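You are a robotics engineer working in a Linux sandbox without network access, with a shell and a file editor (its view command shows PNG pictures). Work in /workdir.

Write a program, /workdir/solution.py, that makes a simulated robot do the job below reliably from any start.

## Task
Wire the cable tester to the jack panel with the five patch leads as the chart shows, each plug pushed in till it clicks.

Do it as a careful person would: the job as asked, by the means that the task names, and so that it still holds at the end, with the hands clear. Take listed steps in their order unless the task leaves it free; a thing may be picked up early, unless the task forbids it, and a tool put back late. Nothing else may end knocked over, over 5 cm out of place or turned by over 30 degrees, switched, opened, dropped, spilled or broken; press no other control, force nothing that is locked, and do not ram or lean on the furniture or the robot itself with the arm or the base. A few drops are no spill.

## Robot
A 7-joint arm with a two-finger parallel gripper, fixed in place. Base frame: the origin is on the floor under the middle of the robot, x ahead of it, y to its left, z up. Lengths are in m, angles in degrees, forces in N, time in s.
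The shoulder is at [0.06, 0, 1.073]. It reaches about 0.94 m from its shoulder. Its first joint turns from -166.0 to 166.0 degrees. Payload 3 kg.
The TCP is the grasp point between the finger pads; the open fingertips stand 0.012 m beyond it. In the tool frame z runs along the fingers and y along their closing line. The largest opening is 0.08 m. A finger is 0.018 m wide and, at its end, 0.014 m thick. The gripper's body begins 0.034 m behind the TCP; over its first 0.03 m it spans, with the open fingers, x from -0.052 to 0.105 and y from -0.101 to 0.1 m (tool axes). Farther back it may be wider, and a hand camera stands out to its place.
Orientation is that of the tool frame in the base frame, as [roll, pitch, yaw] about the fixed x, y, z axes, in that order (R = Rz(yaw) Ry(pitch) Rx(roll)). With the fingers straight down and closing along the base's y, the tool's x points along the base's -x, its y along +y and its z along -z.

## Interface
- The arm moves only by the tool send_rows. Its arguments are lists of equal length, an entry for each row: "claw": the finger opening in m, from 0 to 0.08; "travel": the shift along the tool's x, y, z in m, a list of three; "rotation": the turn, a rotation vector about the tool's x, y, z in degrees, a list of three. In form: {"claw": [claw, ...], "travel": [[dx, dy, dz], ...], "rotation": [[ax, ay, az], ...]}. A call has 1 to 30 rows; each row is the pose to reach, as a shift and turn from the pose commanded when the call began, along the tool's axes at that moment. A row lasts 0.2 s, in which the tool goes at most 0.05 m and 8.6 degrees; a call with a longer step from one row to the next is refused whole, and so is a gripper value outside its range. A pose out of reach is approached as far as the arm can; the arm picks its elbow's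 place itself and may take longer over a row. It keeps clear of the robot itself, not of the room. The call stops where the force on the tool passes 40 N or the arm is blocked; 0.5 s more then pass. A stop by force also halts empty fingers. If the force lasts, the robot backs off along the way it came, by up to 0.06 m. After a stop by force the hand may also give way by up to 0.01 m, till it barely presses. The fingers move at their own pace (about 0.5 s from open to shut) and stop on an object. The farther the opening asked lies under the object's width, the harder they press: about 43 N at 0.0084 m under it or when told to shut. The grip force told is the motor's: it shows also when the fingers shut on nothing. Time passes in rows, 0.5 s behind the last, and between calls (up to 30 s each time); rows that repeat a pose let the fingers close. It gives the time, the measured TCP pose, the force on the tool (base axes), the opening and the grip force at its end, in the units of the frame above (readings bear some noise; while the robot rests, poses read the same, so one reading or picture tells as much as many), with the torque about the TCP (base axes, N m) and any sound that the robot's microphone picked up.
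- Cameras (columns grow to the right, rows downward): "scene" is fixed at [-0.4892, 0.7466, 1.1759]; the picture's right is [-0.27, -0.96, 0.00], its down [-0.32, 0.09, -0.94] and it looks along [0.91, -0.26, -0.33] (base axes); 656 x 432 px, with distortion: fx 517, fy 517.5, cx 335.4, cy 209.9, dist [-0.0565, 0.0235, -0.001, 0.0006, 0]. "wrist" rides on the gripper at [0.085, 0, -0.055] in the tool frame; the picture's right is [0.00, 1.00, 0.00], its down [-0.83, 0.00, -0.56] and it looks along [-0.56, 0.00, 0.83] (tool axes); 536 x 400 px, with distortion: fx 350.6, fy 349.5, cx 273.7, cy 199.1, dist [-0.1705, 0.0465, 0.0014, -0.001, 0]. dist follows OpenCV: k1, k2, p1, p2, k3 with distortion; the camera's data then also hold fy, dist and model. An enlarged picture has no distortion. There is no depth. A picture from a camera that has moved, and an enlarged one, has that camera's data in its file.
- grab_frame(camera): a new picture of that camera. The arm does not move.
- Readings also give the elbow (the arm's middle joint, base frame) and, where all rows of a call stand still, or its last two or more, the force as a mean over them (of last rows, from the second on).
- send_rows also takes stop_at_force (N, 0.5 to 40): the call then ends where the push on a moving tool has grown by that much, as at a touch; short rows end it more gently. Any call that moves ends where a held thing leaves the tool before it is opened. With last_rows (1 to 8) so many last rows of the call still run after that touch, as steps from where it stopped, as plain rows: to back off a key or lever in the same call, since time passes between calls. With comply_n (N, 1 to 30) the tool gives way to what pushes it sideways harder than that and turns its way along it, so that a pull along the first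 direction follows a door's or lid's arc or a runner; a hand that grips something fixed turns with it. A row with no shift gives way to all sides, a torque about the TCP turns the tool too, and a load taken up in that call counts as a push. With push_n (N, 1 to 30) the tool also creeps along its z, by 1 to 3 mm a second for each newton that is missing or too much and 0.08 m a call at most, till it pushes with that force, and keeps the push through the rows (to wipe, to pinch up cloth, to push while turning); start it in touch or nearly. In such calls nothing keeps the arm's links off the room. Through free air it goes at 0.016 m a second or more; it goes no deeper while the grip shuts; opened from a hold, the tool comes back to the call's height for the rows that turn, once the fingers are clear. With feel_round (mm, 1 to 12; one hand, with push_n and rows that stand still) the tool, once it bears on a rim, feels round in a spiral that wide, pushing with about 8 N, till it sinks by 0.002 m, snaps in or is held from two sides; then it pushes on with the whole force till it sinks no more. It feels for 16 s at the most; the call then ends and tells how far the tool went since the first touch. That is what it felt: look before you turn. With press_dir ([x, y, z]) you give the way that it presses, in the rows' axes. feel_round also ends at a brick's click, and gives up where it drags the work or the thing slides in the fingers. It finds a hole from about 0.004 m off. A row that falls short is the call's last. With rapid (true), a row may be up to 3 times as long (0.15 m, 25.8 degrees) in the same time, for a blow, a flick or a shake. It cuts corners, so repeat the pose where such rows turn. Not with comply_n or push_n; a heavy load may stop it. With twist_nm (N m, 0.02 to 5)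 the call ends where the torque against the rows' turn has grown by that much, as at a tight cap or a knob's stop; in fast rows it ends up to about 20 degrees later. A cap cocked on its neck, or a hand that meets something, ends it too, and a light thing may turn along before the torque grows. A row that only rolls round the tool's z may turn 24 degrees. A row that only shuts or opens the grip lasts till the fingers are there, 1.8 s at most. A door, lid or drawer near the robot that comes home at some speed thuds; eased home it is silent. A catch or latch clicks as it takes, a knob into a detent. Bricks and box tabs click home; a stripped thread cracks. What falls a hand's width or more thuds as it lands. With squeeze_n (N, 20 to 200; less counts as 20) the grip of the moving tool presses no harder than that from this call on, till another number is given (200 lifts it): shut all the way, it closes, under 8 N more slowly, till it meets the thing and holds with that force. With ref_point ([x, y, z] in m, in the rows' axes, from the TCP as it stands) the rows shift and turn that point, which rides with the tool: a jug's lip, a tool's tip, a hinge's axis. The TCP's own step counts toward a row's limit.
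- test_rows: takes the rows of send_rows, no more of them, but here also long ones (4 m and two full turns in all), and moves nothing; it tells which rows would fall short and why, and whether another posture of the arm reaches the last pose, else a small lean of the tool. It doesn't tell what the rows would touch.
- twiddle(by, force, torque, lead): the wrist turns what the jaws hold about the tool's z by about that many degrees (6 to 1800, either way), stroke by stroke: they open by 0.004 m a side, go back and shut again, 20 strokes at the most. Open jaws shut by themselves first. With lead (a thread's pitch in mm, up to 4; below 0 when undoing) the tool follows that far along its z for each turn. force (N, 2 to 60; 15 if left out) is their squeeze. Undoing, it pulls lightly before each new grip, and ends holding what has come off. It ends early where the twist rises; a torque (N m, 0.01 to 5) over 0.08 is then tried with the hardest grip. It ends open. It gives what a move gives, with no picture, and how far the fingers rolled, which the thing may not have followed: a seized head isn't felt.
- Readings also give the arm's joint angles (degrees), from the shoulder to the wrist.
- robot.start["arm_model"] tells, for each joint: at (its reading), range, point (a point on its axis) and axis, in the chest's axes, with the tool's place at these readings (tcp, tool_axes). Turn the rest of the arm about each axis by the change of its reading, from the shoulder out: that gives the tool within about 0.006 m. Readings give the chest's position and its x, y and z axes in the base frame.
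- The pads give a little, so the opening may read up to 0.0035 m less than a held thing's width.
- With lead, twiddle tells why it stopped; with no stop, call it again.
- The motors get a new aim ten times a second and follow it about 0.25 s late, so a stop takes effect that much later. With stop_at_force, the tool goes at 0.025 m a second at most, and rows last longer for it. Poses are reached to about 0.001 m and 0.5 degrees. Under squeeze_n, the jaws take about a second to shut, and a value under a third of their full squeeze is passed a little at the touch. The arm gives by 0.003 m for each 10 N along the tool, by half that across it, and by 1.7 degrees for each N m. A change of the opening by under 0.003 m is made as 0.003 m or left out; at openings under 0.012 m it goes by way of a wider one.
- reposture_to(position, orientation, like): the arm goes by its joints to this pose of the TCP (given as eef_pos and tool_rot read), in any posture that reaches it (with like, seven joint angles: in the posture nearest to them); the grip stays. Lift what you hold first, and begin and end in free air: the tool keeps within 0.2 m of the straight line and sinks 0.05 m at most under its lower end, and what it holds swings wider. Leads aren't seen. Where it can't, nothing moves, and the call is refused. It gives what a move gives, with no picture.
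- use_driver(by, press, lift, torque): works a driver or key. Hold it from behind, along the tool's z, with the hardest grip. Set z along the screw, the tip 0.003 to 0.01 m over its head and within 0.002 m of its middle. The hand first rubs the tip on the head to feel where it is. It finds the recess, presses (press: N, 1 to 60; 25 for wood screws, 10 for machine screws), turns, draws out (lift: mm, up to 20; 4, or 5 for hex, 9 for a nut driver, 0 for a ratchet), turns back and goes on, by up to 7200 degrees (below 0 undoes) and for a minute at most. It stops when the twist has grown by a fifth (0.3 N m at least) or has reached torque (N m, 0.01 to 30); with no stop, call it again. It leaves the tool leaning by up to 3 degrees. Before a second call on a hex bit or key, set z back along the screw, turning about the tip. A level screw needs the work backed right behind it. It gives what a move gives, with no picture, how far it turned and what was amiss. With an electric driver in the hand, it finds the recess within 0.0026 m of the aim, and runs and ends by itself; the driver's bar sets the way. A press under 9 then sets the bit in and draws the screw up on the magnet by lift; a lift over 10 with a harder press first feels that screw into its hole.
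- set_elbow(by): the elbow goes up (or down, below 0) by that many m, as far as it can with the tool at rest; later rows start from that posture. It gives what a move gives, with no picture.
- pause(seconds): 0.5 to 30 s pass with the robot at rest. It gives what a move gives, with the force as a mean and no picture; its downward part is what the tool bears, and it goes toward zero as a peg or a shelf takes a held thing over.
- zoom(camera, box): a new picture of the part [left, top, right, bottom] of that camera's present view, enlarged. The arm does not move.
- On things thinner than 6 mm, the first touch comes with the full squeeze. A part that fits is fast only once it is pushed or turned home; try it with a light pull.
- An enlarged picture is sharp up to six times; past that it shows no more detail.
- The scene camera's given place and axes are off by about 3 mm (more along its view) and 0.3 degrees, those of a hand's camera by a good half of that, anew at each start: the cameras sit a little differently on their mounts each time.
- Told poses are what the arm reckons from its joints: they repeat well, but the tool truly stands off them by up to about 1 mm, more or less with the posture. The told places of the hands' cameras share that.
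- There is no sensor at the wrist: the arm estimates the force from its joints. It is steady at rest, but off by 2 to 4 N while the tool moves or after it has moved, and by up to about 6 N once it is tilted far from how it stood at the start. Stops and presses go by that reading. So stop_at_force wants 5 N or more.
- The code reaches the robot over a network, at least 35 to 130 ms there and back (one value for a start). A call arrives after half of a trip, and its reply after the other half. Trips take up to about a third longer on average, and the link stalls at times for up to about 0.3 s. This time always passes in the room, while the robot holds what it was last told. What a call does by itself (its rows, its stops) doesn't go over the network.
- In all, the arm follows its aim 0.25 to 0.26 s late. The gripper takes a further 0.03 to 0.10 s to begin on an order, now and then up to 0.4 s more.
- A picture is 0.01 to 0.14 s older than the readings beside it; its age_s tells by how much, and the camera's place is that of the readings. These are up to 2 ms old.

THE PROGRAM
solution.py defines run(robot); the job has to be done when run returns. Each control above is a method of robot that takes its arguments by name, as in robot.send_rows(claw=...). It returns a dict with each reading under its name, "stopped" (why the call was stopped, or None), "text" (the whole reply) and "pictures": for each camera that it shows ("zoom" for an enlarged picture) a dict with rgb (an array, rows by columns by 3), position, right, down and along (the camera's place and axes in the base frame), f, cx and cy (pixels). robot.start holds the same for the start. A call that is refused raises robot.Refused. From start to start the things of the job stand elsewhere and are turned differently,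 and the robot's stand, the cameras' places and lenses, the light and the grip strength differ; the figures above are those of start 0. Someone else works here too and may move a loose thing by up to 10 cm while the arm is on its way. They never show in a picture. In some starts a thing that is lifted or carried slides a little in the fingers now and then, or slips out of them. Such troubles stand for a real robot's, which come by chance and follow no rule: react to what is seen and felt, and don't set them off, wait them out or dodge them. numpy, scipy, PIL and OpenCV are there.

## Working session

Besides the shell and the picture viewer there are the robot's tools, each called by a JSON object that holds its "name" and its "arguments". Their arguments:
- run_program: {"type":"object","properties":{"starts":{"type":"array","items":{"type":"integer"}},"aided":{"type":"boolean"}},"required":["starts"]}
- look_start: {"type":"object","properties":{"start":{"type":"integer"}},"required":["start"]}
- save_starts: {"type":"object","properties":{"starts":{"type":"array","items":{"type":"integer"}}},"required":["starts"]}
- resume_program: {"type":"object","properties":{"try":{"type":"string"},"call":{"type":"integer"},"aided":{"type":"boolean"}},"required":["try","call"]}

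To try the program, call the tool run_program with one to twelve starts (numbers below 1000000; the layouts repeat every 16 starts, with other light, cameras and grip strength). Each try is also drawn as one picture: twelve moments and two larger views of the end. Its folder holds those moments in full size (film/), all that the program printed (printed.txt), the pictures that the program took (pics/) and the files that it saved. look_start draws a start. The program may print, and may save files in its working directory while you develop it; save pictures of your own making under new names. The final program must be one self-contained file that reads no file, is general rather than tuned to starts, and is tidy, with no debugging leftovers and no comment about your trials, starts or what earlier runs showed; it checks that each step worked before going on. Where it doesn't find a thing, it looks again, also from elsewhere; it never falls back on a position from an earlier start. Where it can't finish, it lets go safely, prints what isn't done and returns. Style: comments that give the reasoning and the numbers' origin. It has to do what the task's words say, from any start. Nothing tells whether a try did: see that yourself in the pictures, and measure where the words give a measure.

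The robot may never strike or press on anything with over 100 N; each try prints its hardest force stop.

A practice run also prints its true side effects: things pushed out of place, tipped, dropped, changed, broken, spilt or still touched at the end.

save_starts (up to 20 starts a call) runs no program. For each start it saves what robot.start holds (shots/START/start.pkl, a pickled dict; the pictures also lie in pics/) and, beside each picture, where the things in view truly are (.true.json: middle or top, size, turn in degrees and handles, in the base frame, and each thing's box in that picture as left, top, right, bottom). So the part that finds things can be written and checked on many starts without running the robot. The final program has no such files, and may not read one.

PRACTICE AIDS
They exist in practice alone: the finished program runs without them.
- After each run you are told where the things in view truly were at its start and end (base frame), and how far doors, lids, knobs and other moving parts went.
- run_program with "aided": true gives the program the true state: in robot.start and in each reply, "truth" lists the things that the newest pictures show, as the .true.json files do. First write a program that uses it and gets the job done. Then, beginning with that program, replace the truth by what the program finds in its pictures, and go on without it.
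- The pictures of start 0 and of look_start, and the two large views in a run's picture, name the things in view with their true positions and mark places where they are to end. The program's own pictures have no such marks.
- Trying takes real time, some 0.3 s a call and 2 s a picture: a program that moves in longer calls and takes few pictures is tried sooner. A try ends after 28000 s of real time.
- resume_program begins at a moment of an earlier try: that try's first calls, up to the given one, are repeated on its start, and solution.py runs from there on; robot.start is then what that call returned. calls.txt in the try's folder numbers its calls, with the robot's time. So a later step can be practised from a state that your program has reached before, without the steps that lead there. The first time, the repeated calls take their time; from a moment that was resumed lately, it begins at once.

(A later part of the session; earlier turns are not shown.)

```bash
cd /workdir; cat dev/p7_choose.py; cat dev/p4_plan.py
```

```text
# ------------------------------------------------- choosing the next move

# With this grip the hand leans back far enough to clear the box at the jack.
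WIRING_GRIP = Grip(0, 25)
# The pads turn a plug straight as they close. At 30 degrees that moves it 3.5 mm
# forward (by the square of the angle), and at 60 it all but slides out.
WIRING_SKEWS = (0, 15, -15, 30, -30)
# A twisted cord holds its plug up on an edge; a hand that is rolled can still
# take it by its sides. Its body then clears the bench by 7 mm, and the lower
# finger keeps it 3 mm higher on the plug.
ROLLED_GRIP, ROLL = Grip(0, 25, 0.003), 20
# For shifting, an upright hand suits the arm best; near the base a leaning one runs the wrist into its limit.
SHIFT_GRIPS = [Grip(0, 0), Grip(180, 0), Grip(180, -25), WIRING_GRIP, Grip(180, 25), Grip(0, -25)]

# A lead is stiff and keeps the shape of a V. Pushed about on the bench, its
# free plug would slide over the edge, so it is lifted till it hangs and then
# laid down along the boxes.
HANG_HEIGHT = 0.5    # of the held plug; the free one hangs 0.42 m lower
HANG_BEHIND = 0.085  # the free plug hangs so far behind the held one
LAY_TURN = 55.0      # the held plug points so far away from the landing place
LANDING_BACK = 0.075  # the free plug lands so far behind the held one's last place
BEFORE_JACK = -0.05  # that place; the landing is then between the boxes and the bench's edge
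LEG = 0.24           # from a plug's middle to the bend of the V
SHIFT_LIFT = 0.06    # takes the fingers over the cords that are wired
HAUL = 0.1           # a buried lead is drawn so far before the next look at it
LONGEST_SPAN = 0.29  # a free plug farther from the jack gets dragged to this


class Pinch:
    """How the fingers come down on a plug, or on its cord at a (point, heading)."""

    def __init__(self, plug, grip, skew, cord=None, roll=0):
        self.plug, self.grip, self.skew, self.on_cord = plug, grip, skew, cord is not None
        self.point, self.heading = cord or (plug.middle, plug.heading)
        heading, slant, lean = self.heading + skew, np.radians(abs(skew)), np.radians(abs(grip.lean))
        if self.on_cord:
            # A cord is thin, so the fingers' lowest corner goes right down to the bench.
            height = BENCH_Z + 0.013 * np.cos(lean) + 0.009 * np.sin(lean)
            pose = grip.pose(self.point - PADS_AT[0] * level(heading), heading).at_height(height)
            thick = 0.004
        else:
            ahead = 0.0035 * min((skew / 30) ** 2, 1) * level(plug.heading)
            thick = 0.019 if roll else 2 * BODY[1]
            pose = grip.pose(self.point + ahead + (thick / 2 - BODY[1]) * UP, heading, roll=roll)
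        self.pose = pose.unwound()
        # The thing's width across the 18 mm of the pads, and some 5 mm of air each side.
        self.claw = (thick + 0.008) / np.cos(slant) + 0.018 * np.tan(slant) + 0.003

    def shift_way(self, shift):
        """Up, across and down."""
        end = self.pose.shifted(shift)
        return self.pose.shifted(SHIFT_LIFT * UP), end.shifted(SHIFT_LIFT * UP), end


class Laying:
    """A way to lay a lead down. The held plug ends at `end` with `heading` (in the
    tester's axes), before a jack of `box` if one is given; the free one lands
    `chord` m to its left (side 1) or right (side -1)."""

    def __init__(self, end, heading, side, chord, box=None, turn=LAY_TURN):
        self.end, self.heading, self.side, self.chord, self.box = end, heading, side, chord, box
        self.turn = turn

    def places(self, points):
        """The tester's (x, y) for points given in the axes of the held plug at its end."""
        return self.end + np.asarray(points) @ turned(self.heading)[:2, :2].T

    def way(self):
        """The held plug's (x, y, height, turn, pitch) in the tester's axes. Up high the
        hand is kept upright, where the arm has the most room to move."""
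        turn, upright = -self.turn * self.side, -WIRING_GRIP.lean
        x, y = (-LANDING_BACK, self.side * self.chord) + HANG_BEHIND * level(turn)[:2]
        way = np.array([(x, y, HANG_HEIGHT, turn, upright),
                        (x, y, 0.42, turn, upright),
                        (-0.03, 0.45 * y, 0.28, turn, upright),
                        (-0.02, 0, 0.16, 0.6 * turn, -15),
                        (0, 0, 0.09, 0, 0)])
        way[:, :2] = self.places(way[:, :2])
        way[:, 3] += self.heading
        return way

    def landing(self):
        """Where the free plug may come to lie: within some 3 cm of its aim."""
        spans = np.arange(min(self.chord, LONGEST_SPAN) - 0.03, self.chord + 0.03, 0.01)
        return self.places(grid([-0.09, -0.06, -0.03], self.side * spans))

    def shape(self):
        """Points along the V as it comes to lie."""
        bend = (-0.03 - np.sqrt(LEG ** 2 - self.chord ** 2 / 4), self.side * self.chord / 2)
        return self.places(np.vstack([along((0, 0), bend, 8),
                                      along((-0.06, self.side * self.chord), bend, 8)]))


class Bench:
    """What the latest pictures show, and which moves that allows."""

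    def __init__(self, tester, panel, chart):
        self.tester, self.panel, self.chart = tester, panel, chart
        self.boxes = (tester, panel)
        self.box_blocks = tester.blocks() + panel.blocks()
        # The chart stands somewhere behind the boxes; the hand keeps out of there.
        self.chart_block = (tester.origin, tester.axes, (0.12, -0.42, -0.05), (0.5, 0.18, 0.24))
        self.seated = {}  # (colour, box) -> the side on which that plug's partner was laid
        self.failed = []  # the poses of pinches that came to nothing
        self.sights, self.plan, self.plugs = [], None, []

    def jack(self, colour, box):
        return box.jack(self.chart[colour][box is self.panel])

    def jack_y(self, colour, box):
        return self.tester.local(self.jack(colour, box))[1]

    def ends_in(self, colour):
        return [box for box in self.boxes if (colour, box) in self.seated]

    def loose(self, colour):
        return [plug for plug in self.plugs if plug.colour == colour]

    def holding(self, x, y, height, turn, pitch=0.0):
        """The hand's pose that has the held plug at a place in the tester's axes."""
        return WIRING_GRIP.pose(self.tester.point(x, y, height - JACK_HEIGHT),
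                                self.tester.heading + turn, pitch).unwound()

    # Reading the pictures.

    def sight(self, view, pose, claw):
        hulls = [origin + block(low - 0.002, high + 0.002, 0.05) @ axes.T
                 for origin, axes, low, high in self.box_blocks]
        return Sight(view, hulls + np.split(pose.position + finger_points(claw) @ pose.axes.T, 2))

    def may_hold_plug(self, place):
        x, y, _ = self.tester.local(place)
        behind_boxes = x > 0.1 and -0.42 < y < 0.16
        return self.plan.inside(place) > -0.012 and x < 0.28 and not behind_boxes

    def in_jack(self, plug, sight):
        """Whether a plug that seems to lie on the bench is really one up in a jack."""
        pixel = sight.view.project(plug.middle)
        there = sight.view.at_height(pixel, self.tester.origin[2])
        return any(np.linalg.norm(self.seat(*end) - there) < 0.015 for end in self.seated)

    def seat(self, colour, box):
        """The middle of a plug that is home: its body touches the bezel."""
        return self.jack(colour, box) - BODY[0] * box.axes[:, 0]

    def shown_in(self, colour, box, sight, most_bare):
        """Whether a picture shows the plug's colour where its body should be.
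        Other leads may cross it, so only the bare bench or box speak against it."""
        points = self.seat(colour, box) + grid(np.arange(-0.014, 0.009, 0.002), span(0.004, 0.002),
                                               [0.004]) @ box.axes.T
        shown = sight.labels_at(points, True)
        return alike(shown, colour).mean() > 0.35 and np.isin(shown, (UNSEEN, MAT, OTHER)).mean() < most_bare

    def take_in(self, sights):
        self.sights, self.plan = sights, Plan(self.tester, sights)
        found = distinct([plug for sight in sights for plug in sight.plugs(self.may_hold_plug)
                          if not self.in_jack(plug, sight)])
        due = {colour: 2 - len(self.ends_in(colour)) for colour in NAMES}
        # The count of the loose plugs settles what their brightness leaves open.
        pale = [plug for plug in found if plug.colour >= WHITE][:due[WHITE] + due[GREY]]
        whites = np.clip(sum(p.colour == WHITE for p in pale), len(pale) - due[GREY], due[WHITE])
        for k, plug in enumerate(sorted(pale, key=lambda p: -p.shine)):
            plug.colour = WHITE if k < whites else GREY
        self.plugs = pale + [plug for colour in (RED, YELLOW, BLUE)
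                             for plug in [p for p in found if p.colour == colour][:due[colour]]]

    def across_jacks(self, colour):
        """Whether a loose lead hangs across the jacks. Pale ones do not stand out from the bezels."""
        count = 0
        for box in self.boxes if colour < WHITE and not self.ends_in(colour) else ():
            points = box.origin + grid([0.0], span(box.offsets[0] + 0.012, 0.002),
                                       span(0.014, 0.002)) @ box.axes.T
            sight = min(self.sights, key=lambda s: np.linalg.norm(s.view.project(box.origin) - s.view.centre))
            # The face and the bezels mirror the leads, but dimmer than the mat.
            paint = sight.view.sample(sight.view.colour, sight.view.project(points))
            count += ((paint.max(1) > 0.8 * sight.mat_level) & (sight.labels_at(points, True) == colour)).sum()
        return count > 15

    # Where the hand can go.

    def room(self, colour):
        return self.plan.room(colour, [plug.middle + 0.02 * plug.axes[:, 0] for plug in self.loose(colour)])

    def hand_fits(self, pose, claw, margin=0.0):
        # A plug in a jack counts by its core, as the hand may pass it closer than a box.
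        plugs = [(self.jack(colour, box), box.axes, (-0.034, -0.003, -JACK_HEIGHT), (0, 0.003, -0.002))
                 for colour, box in self.seated]
        return (pose.reach_left > margin and
                room_for(pose, claw, self.box_blocks + [self.chart_block] + plugs) > 0.006 + margin)

    def fingers_fit(self, pinch):
        """Whether nothing but the pinched thing lies under and between the fingers."""
        pose = pinch.pose
        tip = (pose.position + 0.0125 * pose.axes[:, 2]) * (1, 1, 0) + BENCH_Z * UP
        points = tip + grid(span(0.012, 0.002), span(pinch.claw / 2 + 0.016, 0.002),
                            [0.0]) @ turned(pose.heading).T
        x, y, _ = ((points - pinch.point) @ turned(pinch.heading)).T
        # Seen from aside, a plug's top shows up to 7 mm beyond its foot.
        beside = np.abs(y) > (0.007 if pinch.on_cord else np.where(x > BOOT_END, 0.014, 0.009))
        # Closer in, another lead is known by its colour. Pinched along, it would hang on a finger.
        shown = self.plan.at(self.plan.leads, points)
        foreign = (np.abs(y) > 0.005) & (x < 0.002) & ~alike(shown, pinch.plug.colour)
        return (shown[beside | foreign] > 0).sum() < 3

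    def fits(self, pinch):
        return (not any(pinch.pose.near(pose, 0.012, 18) for pose in self.failed)
                and self.fingers_fit(pinch) and self.hand_fits(pinch.pose, pinch.claw))

    def wiring_pinch(self, plug):
        """The straightest pinch with which this plug can go into a jack, or None."""
        return next(filter(self.fits, (Pinch(plug, WIRING_GRIP, s) for s in WIRING_SKEWS)), None)

    def cord_of(self, plug):
        """(point, heading) along the first 12 cm of a plug's cord, as far as it can be followed."""
        point, heading = plug.middle + BOOT_END * level(plug.heading), plug.heading
        turns = span(40, 2.5)
        for _ in range(10):
            fan = np.array([point - 0.012 * level(heading + turn) for turn in turns])
            runs, count = ndimage.label(alike(self.plan.at(self.plan.leads, fan), plug.colour))
            if count == 0:
                return
            # Where cords meet, this one is the one that goes on straightest.
            heading += min((turns[runs == k + 1].mean() for k in range(count)), key=abs)
            point = point - 0.012 * level(heading)
            yield point, heading

    def free_place(self, plug, room, gap=0.03):
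        """Whether a plug could lie there and be taken for wiring."""
        length = plug.middle + np.outer(span(0.02, 0.01), level(plug.heading))
        return (self.plan.inside(plug.middle) > 0.03 and self.plan.at(room, length).min() >= gap
                and all(np.linalg.norm(plug.middle - self.jack(plug.colour, box)) < LONGEST_SPAN + 0.02
                        for box in self.ends_in(plug.colour))
                and any(self.hand_fits(p.pose, p.claw, 0.009)
                        for p in (Pinch(plug, WIRING_GRIP, s) for s in WIRING_SKEWS)))

    def good_shifts(self, plug):
        """Shifts to places where a plug could be taken for wiring, the shortest first."""
        shifts, gap = grid(span(0.16, 0.01), span(0.16, 0.02), [0.0]) @ self.tester.axes.T, 0.03
        if self.across_jacks(plug.colour):
            # A lead that leans on a box topples, plugs and all, unless it is drawn straight out.
            shifts, gap = np.outer(np.arange(0.02, 0.12, 0.01), level(plug.heading)), 0.0
        room = self.room(plug.colour)
        others = [p.middle for p in self.plugs if np.linalg.norm(p.middle - plug.middle) > 0.012]
        return (s for s in sorted(shifts, key=np.linalg.norm) if np.linalg.norm(s) > 0.015
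                and all(np.linalg.norm(plug.middle + s - other) > 0.05 for other in others)
                and self.free_place(plug.shifted(s), room, gap))

    def can_shift(self, pinch, shift):
        up, over, down = pinch.shift_way(shift)
        return self.hand_fits(up.toward(over, 0.5), pinch.claw) and self.hand_fits(down, pinch.claw)

    def shifting(self, plug):
        """For a plug that lies badly: any pinch, and the shortest shift to a good place."""
        shifts = list(itertools.islice(self.good_shifts(plug), 6))
        # The straighter the pinch and the nearer to the plug, the surer the plug follows.
        ways = sorted(itertools.product(enumerate([None, *self.cord_of(plug)]), span(60, 15)),
                      key=lambda way: abs(way[1]) + 35 * np.sqrt(way[0][0]))
        pinches = (Pinch(plug, grip, skew, cord) for (_, cord), skew in ways for grip in SHIFT_GRIPS)
        return next(((pinch, shift) for pinch in filter(self.fits, pinches) for shift in shifts
                     if self.can_shift(pinch, shift)), (None, None))

    def approach(self, plug):
        """(pinch, shift): no shift if the plug can be wired at once, no pinch if it cannot be had."""
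        pinch = self.wiring_pinch(plug)
        return (pinch, None) if pinch else self.shifting(plug)

    def hauling(self, colour):
        """For a lead of which no plug can be had: (pinch, shift) to draw it along the
        boxes by its cord, toward the nearer end of the bench if there is room."""
        stretches = [(point, heading, self.tester.local(point)) for point, heading in self.plan.stretches(colour)]
        if not stretches:
            return None, None
        outward = 1 if np.mean([place[1] for _, _, place in stretches]) > np.mean(self.plan.ends) else -1
        for side in (outward, -outward):
            # Taken by the part that goes ahead, the rest of the lead trails behind it.
            for point, heading, (x, _, _) in sorted(stretches, key=lambda s: -side * s[2][1]):
                shift = self.tester.axes @ (np.clip(x, -0.13, -0.08) - x, side * HAUL, 0)
                if self.plan.inside(point + shift) < 0.04 or np.linalg.norm(shift) > 2 * HAUL:
                    continue
                for skew, grip in itertools.product(WIRING_SKEWS, SHIFT_GRIPS):
                    pinch = Pinch(Plug(colour, point, heading), grip, skew, (point, heading))
                    if self.fits(pinch) and self.can_shift(pinch, shift):
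                        return pinch, shift
        return None, None

    # Which lead to begin, and how.

    def on_mat(self, places):
        """Points on the bench for places (x, y) in the tester's axes."""
        return self.tester.origin + places @ self.tester.axes[:, :2].T + (BODY[2] - JACK_HEIGHT) * UP

    def crowding(self, room, places):
        """From 0 where no other lead is within 4 cm of the places, to 1 right on them."""
        return np.clip(1 - self.plan.at(room, self.on_mat(places)) / 0.04, 0, 1).mean()

    def can_lay(self, laying):
        poses = [self.holding(*place) for place in laying.way()]
        return (poses[0].reach_left > 0.05 and all(pose.reach_left > 0 for pose in poses)
                and abs(poses[0].heading - poses[-1].heading) < 180
                and self.plan.inside(self.on_mat(laying.landing())).min() > 0.02)

    def layings(self, colour, side):
        """(cost, laying) for each way to lay a lead to a jack, its free plug on this side."""
        room = self.room(colour)
        for box, chord in itertools.product(self.boxes, (0.22, 0.25, 0.28, 0.31, 0.34)):
            laying = Laying((BEFORE_JACK, self.jack_y(colour, box)), 0, side, chord, box)
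            if self.can_lay(laying):
                # Laid away from the other box, the lead has to be turned over later.
                turned_over = (side > 0) != (box is self.panel)
                yield 12 * self.crowding(room, laying.landing()) + turned_over + 15 * abs(chord - 0.28), laying

    def parkings(self, colour, side):
        """(cost, laying) for the best ways to lay a lead beside the boxes, all of it on the mat."""
        room = self.room(colour)
        others = np.array([p.middle for p in self.plugs if p.colour != colour]).reshape(-1, 1, 3)
        ends = grid(np.arange(-0.12, 0.01, 0.03), np.arange(-0.66, 0.43, 0.03))
        # The boxes and all that lies behind them; a plug there could not be seen.
        taken = (self.tester.origin, self.tester.axes, (0.0, -0.39, -0.1), (0.5, 0.125, 0.1))
        for chord in (0.14, 0.18):
            choices = []
            for end, heading in itertools.product(ends, range(135, 226, 15)):
                laying = Laying(end, heading, side, chord)
                shape = self.on_mat(laying.shape())
                # The held plug is put down exactly; the rest may stray by several centimetres.
                spare = min(self.plan.inside(shape[2:]).min(), gap_to(shape, *taken))
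                if spare > 0.035:
                    covered = (np.linalg.norm(others - shape, axis=2).min(1) < 0.04).sum()
                    choices.append((covered + 4 * self.crowding(room, laying.landing())
                                    + 2 * self.crowding(room, laying.shape()) - 100 * min(spare, 0.08), laying))
            for cost, laying in sorted(choices, key=lambda choice: choice[0]):
                plug = Plug(colour, self.on_mat(laying.end), self.tester.heading + laying.heading)
                if self.can_lay(laying) and self.free_place(plug, room):
                    yield cost, laying
                    break

    def before_boxes(self, plug):
        x, y, _ = self.tester.local(plug.middle)
        return x < 0 and self.tester.local(self.panel.jack(-1))[1] < y < self.tester.offsets[0]

    def burial(self, colour):
        """How many other loose plugs this lead would cover once it is wired. Those
        up to 7 cm beside it count in part, as the hand needs room there too."""
        left, right = (self.jack_y(colour, box) for box in self.boxes)
        places = (self.tester.local(p.middle) for p in self.plugs if p.colour != colour)
        return sum(np.clip(1 + min(y - right, left - y) / 0.07, 0, 1) for x, y, _ in places if x < 0)

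    def openings(self):
        """(cost, plug, laying) for each way to begin a lead."""
        for plug in self.plugs:
            pinch, shift = self.approach(plug)
            if pinch is None:
                continue
            cost = abs(pinch.skew) / 60 if shift is None else 2 + 35 * np.linalg.norm(shift)
            cost += 5 * self.burial(plug.colour)
            cost += 4 * sum(np.linalg.norm(pose.position - plug.middle) < 0.025 for pose in self.failed)
            if self.across_jacks(plug.colour):
                # It would be in the others' way. Drawn by the plug that is nearer to
                # the panel, it stays leaning on the box and does not slip off its end.
                inner = min(self.loose(plug.colour), key=lambda p: np.linalg.norm(p.middle - self.panel.origin))
                cost -= 12 + 8 * (plug is inner)
            # The V lies down without a twist when the free plug keeps to its side.
            sides = [np.sign((other.middle - plug.middle) @ plug.axes[:, 1])
                     for other in self.loose(plug.colour) if other is not plug]
            for side in sides or (-1, 1):
                for more, laying in self.layings(plug.colour, side):
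                    yield cost + more + 2 * (not sides), plug, laying


# ------------------------------------------------------ plugs and the hand

# A plug's own axes start amid its body; x runs toward the nose. Sizes were
# measured in close pictures.
BODY = np.array([0.013, 0.007, 0.0065])  # half length, half width, half height
NOSE_END, BOOT_END = 0.0265, -0.0245
# The pads meet a plug round this spot, which lies 8 mm beyond the TCP. They then
# leave 6.5 mm of the body's front free, and end 2 mm over the bench.
PADS_AT, PADS_BEYOND = np.array([-0.0036, 0.0, 0.0033]), 0.008
# Held by its 14 mm sides a plug reads 13.2 to 14 mm, by its 13 mm faces a
# millimetre less, and by two edges up to 19 mm.
HELD_FLAT, HELD_AT_ALL, HELD_CORD = (0.0131, 0.015), (0.011, 0.0195), (0.001, 0.007)


class Plug:
    def __init__(self, colour, middle, heading, score=1.0):
        self.colour, self.middle = colour, np.array(middle, float)
        self.heading, self.score = float(heading), score
        self.shine = 0.0  # its brightness against the mat

    @property
    def axes(self):
        return turned(self.heading)

    def shifted(self, by):
        return Plug(self.colour, self.middle + by, self.heading)


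class Grip:
    """A way to hold a plug by its sides. The hand leans toward the cord, with
    its camera over the cord (facing 0) or over the nose (facing 180)."""

    def __init__(self, facing, lean, higher=0.0):
        self.facing, self.lean = facing, lean
        self.place = PADS_AT + higher * UP - PADS_BEYOND * tool_axes(0, lean)[:, 2]

    def pose(self, middle, heading, pitch=0.0, roll=0.0):
        way = -1 if self.facing else 1
        return Pose(middle + turned(heading, pitch, roll) @ self.place, heading + self.facing,
                    way * (self.lean + pitch), way * roll)


def block(low, high, step=0.012):
    """Points that fill a block."""
    return grid(*[np.linspace(a, b, int(np.ceil((b - a) / step)) + 1) for a, b in zip(low, high)])


# The hand above its fingers, in tool axes: body, the block at its back, camera
# with stalk, and the wrist's flange.
HAND = np.vstack([block((-0.022, -0.103, -0.05), (0.022, 0.103, -0.034)),
                  block((-0.031, -0.103, -0.11), (0.031, 0.103, -0.055), 0.02),
                  block((-0.052, -0.018, -0.082), (-0.028, 0.018, -0.0445)),
                  block((0.03, -0.012, -0.1), (0.073, 0.012, -0.075)),
                  grid([0.073], span(0.024, 0.012), [-0.0625]),
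                  grid([0.095], span(0.024, 0.012), [-0.0485]),
                  grid([0.108], span(0.024, 0.012), [-0.0685]),
                  block((-0.06, -0.06, -0.22), (0.06, 0.06, -0.115), 0.03)])


def finger_points(claw):
    one = np.vstack([block((-0.009, claw / 2, -0.005), (0.009, claw / 2 + 0.0145, 0.0125), 0.006),
                     block((-0.011, claw / 2, -0.034), (0.011, claw / 2 + 0.026, -0.016))])
    return np.vstack([one, one * (1, -1, 1)])


def gap_to(points, origin, axes, low, high):
    """The least distance from the points to a block with its own axes."""
    local = (points - origin) @ axes
    return np.linalg.norm(np.maximum(np.maximum(low - local, local - high), 0), axis=1).min()


def room_for(pose, claw, blocks):
    """How near the hand would come to the blocks; the bench counts for all but the fingers."""
    hand = pose.position + HAND @ pose.axes.T
    fingers = pose.position + finger_points(claw) @ pose.axes.T
    return min([hand[:, 2].min() - BENCH_Z]
               + [gap_to(np.vstack([hand, fingers]), *b) for b in blocks])
```

```bash
cd /workdir; cat dev/p1_geom.py dev/p2_arm.py
```

```text
import collections
import contextlib
import itertools
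import re

import cv2
import numpy as np
from scipy import ndimage
from scipy.optimize import least_squares, linear_sum_assignment
from scipy.spatial.transform import Rotation

UP = np.array([0.0, 0.0, 1.0])
GRAIN = 12.0  # grey levels added before a ratio, so that dark noise is no edge


# ---------------------------------------------------------------- geometry

def unit(v):
    v = np.asarray(v, float)
    return v / np.linalg.norm(v, axis=-1, keepdims=True)


def wrap(angle):
    """An angle in degrees, brought into -180..180."""
    return (angle + 180.0) % 360.0 - 180.0


def level(heading):
    """The horizontal unit vector with this heading."""
    return np.array([np.cos(np.radians(heading)), np.sin(np.radians(heading)), 0.0])


def heading_of(v):
    return float(np.degrees(np.arctan2(v[1], v[0])))


def turned(heading, pitch=0.0, roll=0.0):
    """Axes (x ahead, y left, z up) at a heading; a positive pitch raises x."""
    return Rotation.from_euler("ZYX", [heading, -pitch, roll], degrees=True).as_matrix()


def tool_axes(heading, tilt=0.0, roll=0.0):
    """The hand pointing down, its camera trailing behind `heading`.

    A positive tilt swings the fingertips forward, so the hand leans back.
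    """
    return turned(heading, 0.0, roll) @ turned(0.0, tilt) @ np.diag([-1.0, 1.0, -1.0])


def grid(*ranges):
    """All combinations of the values in `ranges`, one to a row."""
    return np.stack(np.meshgrid(*ranges, indexing="ij"), -1).reshape(-1, len(ranges))


def span(half, step):
    """Values from -half to half, zero among them."""
    n = int(round(half / step))
    return np.arange(-n, n + 1) * step


def along(a, b, n):
    """n points spread evenly from a to b."""
    return np.linspace(np.asarray(a, float), np.asarray(b, float), n)


class View:
    """A picture with its camera model; `shift` corrects the camera's place."""

    def __init__(self, picture, shift=(0.0, 0.0, 0.0)):
        self.rgb = np.ascontiguousarray(picture["rgb"])
        self.origin = np.asarray(picture["position"], float) + shift
        self.axes = np.array([picture["right"], picture["down"], picture["along"]], float)
        self.focal = np.array([picture["f"], picture.get("fy", picture["f"])], float)
        self.centre = np.array([picture["cx"], picture["cy"]], float)
        self.dist = np.asarray(picture.get("dist", np.zeros(5)), float)
        self.size = np.array(self.rgb.shape[1::-1])
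        self.colour = cv2.GaussianBlur(self.rgb.astype(np.float32), (0, 0), 0.7)
        self.grey = self.colour.mean(2)
        # On a log scale an edge has the same contrast in light and in shade.
        self.bright = np.log(self.grey + GRAIN)

    def project(self, points):
        c = (np.asarray(points, float) - self.origin) @ self.axes.T
        depth = np.maximum(c[..., 2], 1e-6)
        x, y = c[..., 0] / depth, c[..., 1] / depth
        k1, k2, p1, p2, k3 = self.dist
        # Far outside the picture the lens polynomial would fold back into it.
        r2 = np.minimum(x * x + y * y, 1.5)
        radial = 1 + r2 * (k1 + r2 * (k2 + r2 * k3))
        xy = np.clip(x * y, -1.0, 1.0)
        u = x * radial + 2 * p1 * xy + p2 * (r2 + 2 * np.minimum(x * x, 1.5))
        v = y * radial + 2 * p2 * xy + p1 * (r2 + 2 * np.minimum(y * y, 1.5))
        return np.stack([u, v], -1) * self.focal + self.centre

    def ray(self, pixels):
        pixels = np.asarray(pixels, float)
        matrix = np.array([[self.focal[0], 0, self.centre[0]],
                           [0, self.focal[1], self.centre[1]], [0, 0, 1.0]])
        flat = cv2.undistortPoints(pixels.reshape(-1, 1, 2), matrix, self.dist)
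        return flat.reshape(pixels.shape) @ self.axes[:2] + self.axes[2]

    def at_height(self, pixels, z):
        d = self.ray(pixels)
        return self.origin + d * (z - self.origin[2]) / d[..., 2:]

    def shows(self, pixels, margin=2):
        return ((pixels >= margin) & (pixels <= self.size - 1 - margin)).all(-1)

    def sample(self, layer, pixels):
        """A layer's values at any array of pixels, interpolated."""
        flat = np.clip(pixels.reshape(-1, 2), -5, 5000).astype(np.float32)
        # remap takes at most 32767 columns, so the list is folded into rows.
        folded = np.resize(flat, (len(flat) // 1024 + 1, 1024, 2))
        values = cv2.remap(layer, folded, None, cv2.INTER_LINEAR,
                           borderMode=cv2.BORDER_REPLICATE)
        values = values.reshape(-1, *layer.shape[2:])[:len(flat)]
        return values.reshape(*pixels.shape[:-1], *layer.shape[2:])


# ------------------------------------------------------------ edge fitting

class Outline:
    """Points on a thing's edges, in its own axes.

    Each has a tangent and a direction across the edge, toward the bright side
    where one side is known to be brighter.
    """

    def __init__(self, segments, spacing):
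        points, tangents, across, group = [], [], [], []
        for index, (a, b, side) in enumerate(segments):
            step = np.subtract(b, a)
            n = max(2, int(round(np.linalg.norm(step) / spacing)))
            points.append(along(a, b, n))
            tangents.append(np.tile(unit(step), (n, 1)))
            across.append(np.tile(unit(side), (n, 1)))
            group += [index] * n
        self.points, self.tangents, self.across = map(np.vstack, (points, tangents, across))
        self.group = np.array(group)

    def seen_in(self, view, origin, axes):
        """The points' pixels and the edges' unit normals there."""
        world = origin + self.points @ axes.T
        pixels = view.project(world)
        tangent = unit(view.project(world + 1e-4 * self.tangents @ axes.T) - pixels + 1e-12)
        normal = np.stack([-tangent[:, 1], tangent[:, 0]], -1)
        side = view.project(world + 1e-4 * self.across @ axes.T) - pixels
        return pixels, normal * np.where((normal * side).sum(1) < 0, -1.0, 1.0)[:, None]


def find_edges(view, pixels, normals, reach, least):
    """Where, within `reach` pixels along each normal, the picture brightens most.

    `least` is the smallest relative step that counts. The place itself comes
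    from the plain values, as a log scale would pull it toward the dark side.
    """
    steps = span(reach + 1.5, 0.5)
    profile = view.sample(view.grey, pixels[:, None] + normals[:, None] * steps[:, None])
    slope = profile[:, 4:] - profile[:, :-4]
    best = np.argmax(slope[:, 1:-1], 1) + 1
    rows = np.arange(len(pixels))
    before, peak, after = (slope[rows, best + k] for k in (-1, 0, 1))
    good = (peak > least * (profile[rows, best] + GRAIN)) & (peak >= before) & (peak >= after)
    fine = np.clip(0.5 * (before - after) / (before - 2 * peak + after - 1e-9), -0.5, 0.5)
    return (pixels + normals * (steps[best + 2] + 0.5 * fine)[:, None],
            good & view.shows(pixels, reach + 2))


def fit_outline(view, outline, pose_of, start, spread, reaches, usable=None, least=0.12):
    """Move an outline onto the picture's edges.

    pose_of turns the parameters into (origin, axes); `spread` is how far each
    may be expected to lie from `start`. Returns the parameters and, for each
    point, whether it ended within 0.7 pixels of an edge.
    """
    start, spread = np.asarray(start, float), np.asarray(spread, float)
    scaled = np.zeros(len(start))
    for reach in reaches:
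        pixels, normals = outline.seen_in(view, *pose_of(start + scaled * spread))
        edges, good = find_edges(view, pixels, normals, reach, least)
        if usable is not None:
            good &= usable

        def misses(s):
            origin, axes = pose_of(start + s * spread)
            return ((view.project(origin + outline.points @ axes.T) - edges) * normals).sum(1)

        scaled = least_squares(lambda s: np.r_[misses(s)[good], 0.3 * s], scaled, loss="cauchy",
                               f_scale=max(0.3, reach / 6), diff_step=None, max_nfev=20).x
    return start + scaled * spread, good & (np.abs(misses(scaled)) < 0.7)


def edge_scores(view, outline, origins, axes, width):
    """How well the outline lies on brightening edges, for many origins at once."""
    _, normals = outline.seen_in(view, origins.mean(0), axes)
    pixels = view.project(origins[:, None] + outline.points @ axes.T)
    step = (view.sample(view.bright, pixels + width * normals)
            - view.sample(view.bright, pixels - width * normals))
    return (np.clip(step, -0.4, 0.4) * view.shows(pixels)).mean(1)


# ----------------------------------------------------------------- the arm

SHOULDER = np.array([0.06, 0.0, 1.073])
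CAMERA_PLACE = np.array([0.085, 0.0, -0.055])  # tool axes, from the robot's data
CAMERA_SLANT = 34.3                            # degrees between its view and the fingers
OPEN = 0.08
TRAVEL_Z = 0.93  # TCP height at which the hand, leaning or not, clears both boxes
# From the arm's model: the wrist's centre lies 0.207 m behind the TCP and gets
# 0.79 m from the shoulder. The twist is the last joint's range, less a margin.
WRIST_BACK, WRIST_REACH = 0.207, 0.79
TWIST_RANGE = (-112.0, 205.0)


class Trouble(Exception):
    """A step did not work out; the message says which."""


class Caught(Trouble):
    """The force limit has stopped the arm; going on would only tug or push again."""


class Pose:
    """A pose of the hand. Its heading is never wrapped, so it also tells the
    way round that the wrist has to turn."""

    def __init__(self, position, heading, tilt=0.0, roll=0.0):
        self.position = np.array(position, float)
        self.heading, self.tilt, self.roll = float(heading), float(tilt), float(roll)

    @property
    def axes(self):
        return tool_axes(self.heading, self.tilt, self.roll)

    @property
    def twist(self):
        """The heading against the arm's own; the last joint follows this."""
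        return self.heading - heading_of(self.position - SHOULDER)

    @property
    def reach_left(self):
        """How much farther the arm could stretch; none where the wrist cannot turn so."""
        if not TWIST_RANGE[0] < self.twist < TWIST_RANGE[1]:
            return -np.inf
        return WRIST_REACH - np.linalg.norm(self.position - WRIST_BACK * self.axes[:, 2] - SHOULDER)

    def unwound(self):
        """The same pose with the heading that lies best in the wrist's range."""
        off = self.twist - np.mean(TWIST_RANGE)
        return Pose(self.position, self.heading + wrap(off) - off, self.tilt, self.roll)

    def pulled_in(self, nearest, farthest):
        """The pose moved, if need be, to between these distances from the robot's axis."""
        out = (self.position - SHOULDER) * (1, 1, 0)
        return self.shifted(unit(out) * np.clip(np.linalg.norm(out), nearest, farthest) - out)

    def shifted(self, by):
        return Pose(self.position + by, self.heading, self.tilt, self.roll)

    def at_height(self, z):
        return self.shifted((z - self.position[2]) * UP)

    def near(self, other, distance, angle):
        off = Rotation.from_matrix(self.axes.T @ other.axes).magnitude()
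        return np.linalg.norm(other.position - self.position) < distance and np.degrees(off) < angle

    def toward(self, other, share):
        mix = lambda a, b: a + share * (b - a)
        return Pose(mix(self.position, other.position), mix(self.heading, other.heading),
                    mix(self.tilt, other.tilt), mix(self.roll, other.roll))


def steps_between(a, b, step, turn):
    """Poses from a (left out) to b, at most `step` m and `turn` degrees apart."""
    angle = abs(b.heading - a.heading) + abs(b.tilt - a.tilt) + abs(b.roll - a.roll)
    n = int(np.ceil(max(np.linalg.norm(b.position - a.position) / step, angle / turn, 1e-6)))
    return [a.toward(b, (k + 1) / n) for k in range(n)]


def round_the_base(a, b):
    """Way points from a to b on an arc round the robot, which a chord might graze."""
    polar = lambda p: np.array([np.hypot(*(p - SHOULDER)[:2]), heading_of(p - SHOULDER)])
    first, last = polar(a.position), polar(b.position)
    n = int(abs(last[1] - first[1]) // 15) + 1
    way = [a.toward(b, (k + 1) / n) for k in range(n)]
    for pose, (radius, bearing) in zip(way, along(first, last, n + 1)[1:]):
        pose.position[:2] = (SHOULDER + radius * level(bearing))[:2]
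    return way


def camera_pose(target, heading, distance, tilt=0.0):
    """The pose from which the hand's camera looks straight at `target`."""
    axes = tool_axes(heading, tilt)
    slant = np.radians(CAMERA_SLANT)
    seen = CAMERA_PLACE + distance * np.array([-np.sin(slant), 0.0, np.cos(slant)])
    return Pose(target - axes @ seen, heading, tilt).unwound()


def bearing_of(point):
    return heading_of(point - SHOULDER)


def heard(reply):
    return re.findall(r"\w+", " ".join(re.findall(r"heard: (.*)", reply.get("text", ""))))


class Arm:
    """The robot's controls, in terms of poses in the base frame."""

    def __init__(self, robot):
        self.robot = robot
        self.pose = None
        self.camera_shift = np.zeros(3)  # tool axes
        self.tugged = False  # something may have pulled at a plug in its jack
        self.take(robot.start)
        self.claw = min(self.width, OPEN)

    def call(self, control, **arguments):
        """Use a control. A plug that leaves its jack pops, and any reply may tell of it."""
        reply = control(**arguments)
        self.tugged |= "pop" in heard(reply)
        return reply

    def take(self, reply):
        """Keep the readings of a reply."""
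        self.reply = reply
        self.axes = Rotation.from_euler("xyz", reply["tool_rot"], degrees=True).as_matrix()
        self.width = float(reply["width"])
        position = np.array(reply["eef_pos"], float)
        heading, roll, dip = Rotation.from_matrix(
            self.axes @ np.diag([-1.0, 1.0, -1.0])).as_euler("ZXY", degrees=True)
        # The last joint says how many turns the heading holds.
        rough = heading_of(position - SHOULDER) - reply["joint angles"][6]
        self.pose = Pose(position, rough + wrap(heading - rough), -dip, roll)

    def check_force(self):
        if "passed its limit" in (self.reply["stopped"] or ""):
            self.tugged = True
            raise Caught("the hand has caught on something")

    def rows(self, poses):
        travel = [(self.axes.T @ (p.position - self.pose.position)).tolist() for p in poses]
        rotation = [Rotation.from_matrix(self.axes.T @ p.axes).as_rotvec(degrees=True).tolist()
                    for p in poses]
        return {"claw": [self.claw] * len(poses), "travel": travel, "rotation": rotation}

    def send(self, poses, **options):
        self.take(self.call(self.robot.send_rows, **self.rows(poses), **options))

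    def move(self, *way, step=0.04, turn=8.0, **options):
        """Go through the poses of `way`. False if the arm was stopped or fell short."""
        poses = []
        for a, b in zip((self.pose,) + way, way):
            poses += steps_between(a, b, step, turn)
        while poses:
            # A rotation vector ends at half a turn, so a call stays well under that.
            n = sum(1 for _ in itertools.takewhile(
                lambda p: abs(p.heading - self.pose.heading) < 150, poses[:28]))
            part, poses = poses[:n], poses[n:]
            part = steps_between(self.pose, part[0], 0.048, 8.4) + part[1:]
            self.send(part, **options)
            self.check_force()
            if self.reply["stopped"] or not self.pose.near(part[-1], 0.006, 3.0):
                return False
        return True

    def can_reach(self, *way):
        poses = []
        for a, b in zip((self.pose,) + way, way):
            poses += steps_between(a, b, 1.0, 80.0)
        return "every row is in reach" in self.call(self.robot.test_rows, **self.rows(poses))["text"]

    def rise(self, z):
        """Go up to at least this height. A hand that leans toward the robot may
        run the arm into a joint's limit; it then straightens up on the way."""
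        above = self.pose.at_height(max(self.pose.position[2], z))
        if not (self.pose.near(above, 0.003, 1.0) or self.move(above)):
            self.move(Pose(above.position, above.heading))

    def travel(self, pose):
        """Go round the robot to a pose high over the bench."""
        if not self.move(*round_the_base(self.pose, pose)):
            self.reposture(pose)

    def unwind(self):
        """Where the wrist or the shoulder is almost straight, the arm winds up its
        third and fifth joints; left so, it would soon run into a joint's limit."""
        joints, here = self.reply["joint angles"], self.pose
        if max(abs(joints[2]), abs(joints[4])) > 25 and not self.reposture(here):
            # Half a metre out the upper arm stands upright, and the joints can undo each
            # other on the spot. The rise takes a lead that hangs from the hand over the boxes.
            above = here.shifted(0.06 * UP)
            self.move(above, above.pulled_in(0.5, 0.56), step=0.02)
            self.reposture(self.pose)
            self.move(above, here, step=0.02)

    def reposture(self, pose):
        """Go to a pose by the joints, with the arm in one plane and the elbow up."""
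        try:
            self.take(self.call(
                self.robot.reposture_to, position=pose.position.tolist(),
                orientation=Rotation.from_matrix(pose.axes).as_euler("xyz", degrees=True).tolist(),
                like=[bearing_of(pose.position), 0, 0, 130, 0, 50, -pose.twist]))
        except self.robot.Refused:
            return False
        self.check_force()
        return True

    def push(self, direction, force, spiral):
        """Creep ahead and feel for a hole; True if something clicked."""
        self.send([self.pose] * 3, push_n=force, feel_round=spiral,
                  press_dir=(self.axes.T @ direction).tolist())
        return "snap" in heard(self.reply)

    def settle(self, pose, within=0.0005):
        """Take out the millimetre by which a move misses its pose."""
        for _ in range(2):
            if not self.pose.near(pose, within, 0.4):
                self.move(pose)

    def set_claw(self, claw):
        self.claw = min(claw, OPEN)
        self.send([self.pose] * 3)

    def look(self):
        picture = self.call(self.robot.grab_frame, camera="wrist")["pictures"]["wrist"]
        return View(picture, self.axes @ self.camera_shift)

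    def calibrate(self):
        """Find how the camera sits on its mount, from the fingers in its picture.

        Each black pad meets its grey finger in two straight edges that show
        against any background (their places were measured in pictures).
        """
        edges = []
        for side in (-1, 1):
            back, top = side * (self.width / 2 + 0.00944), side * (self.width / 2 + 0.008)
            edges += [((0.0087, back, -0.0026), (0.0087, back, 0.0094), (0, side, 0)),
                      ((0.0047, top, -0.0046), (-0.0063, top, -0.0046), (0, side, 0))]
        outline, view = Outline(edges, 0.0005), self.look()
        offsets = grid(*[span(0.006, 0.00075)] * 3)
        scores = edge_scores(view, outline, self.pose.position + offsets @ self.axes.T,
                             self.axes, 2.0)
        offset, met = fit_outline(view, outline,
                                  lambda q: (self.pose.position + self.axes @ q, self.axes),
                                  offsets[scores.argmax()], [0.003] * 3, (4, 2, 2))
        if met.mean() < 0.85:
            return False
        self.camera_shift -= offset
        return True
```

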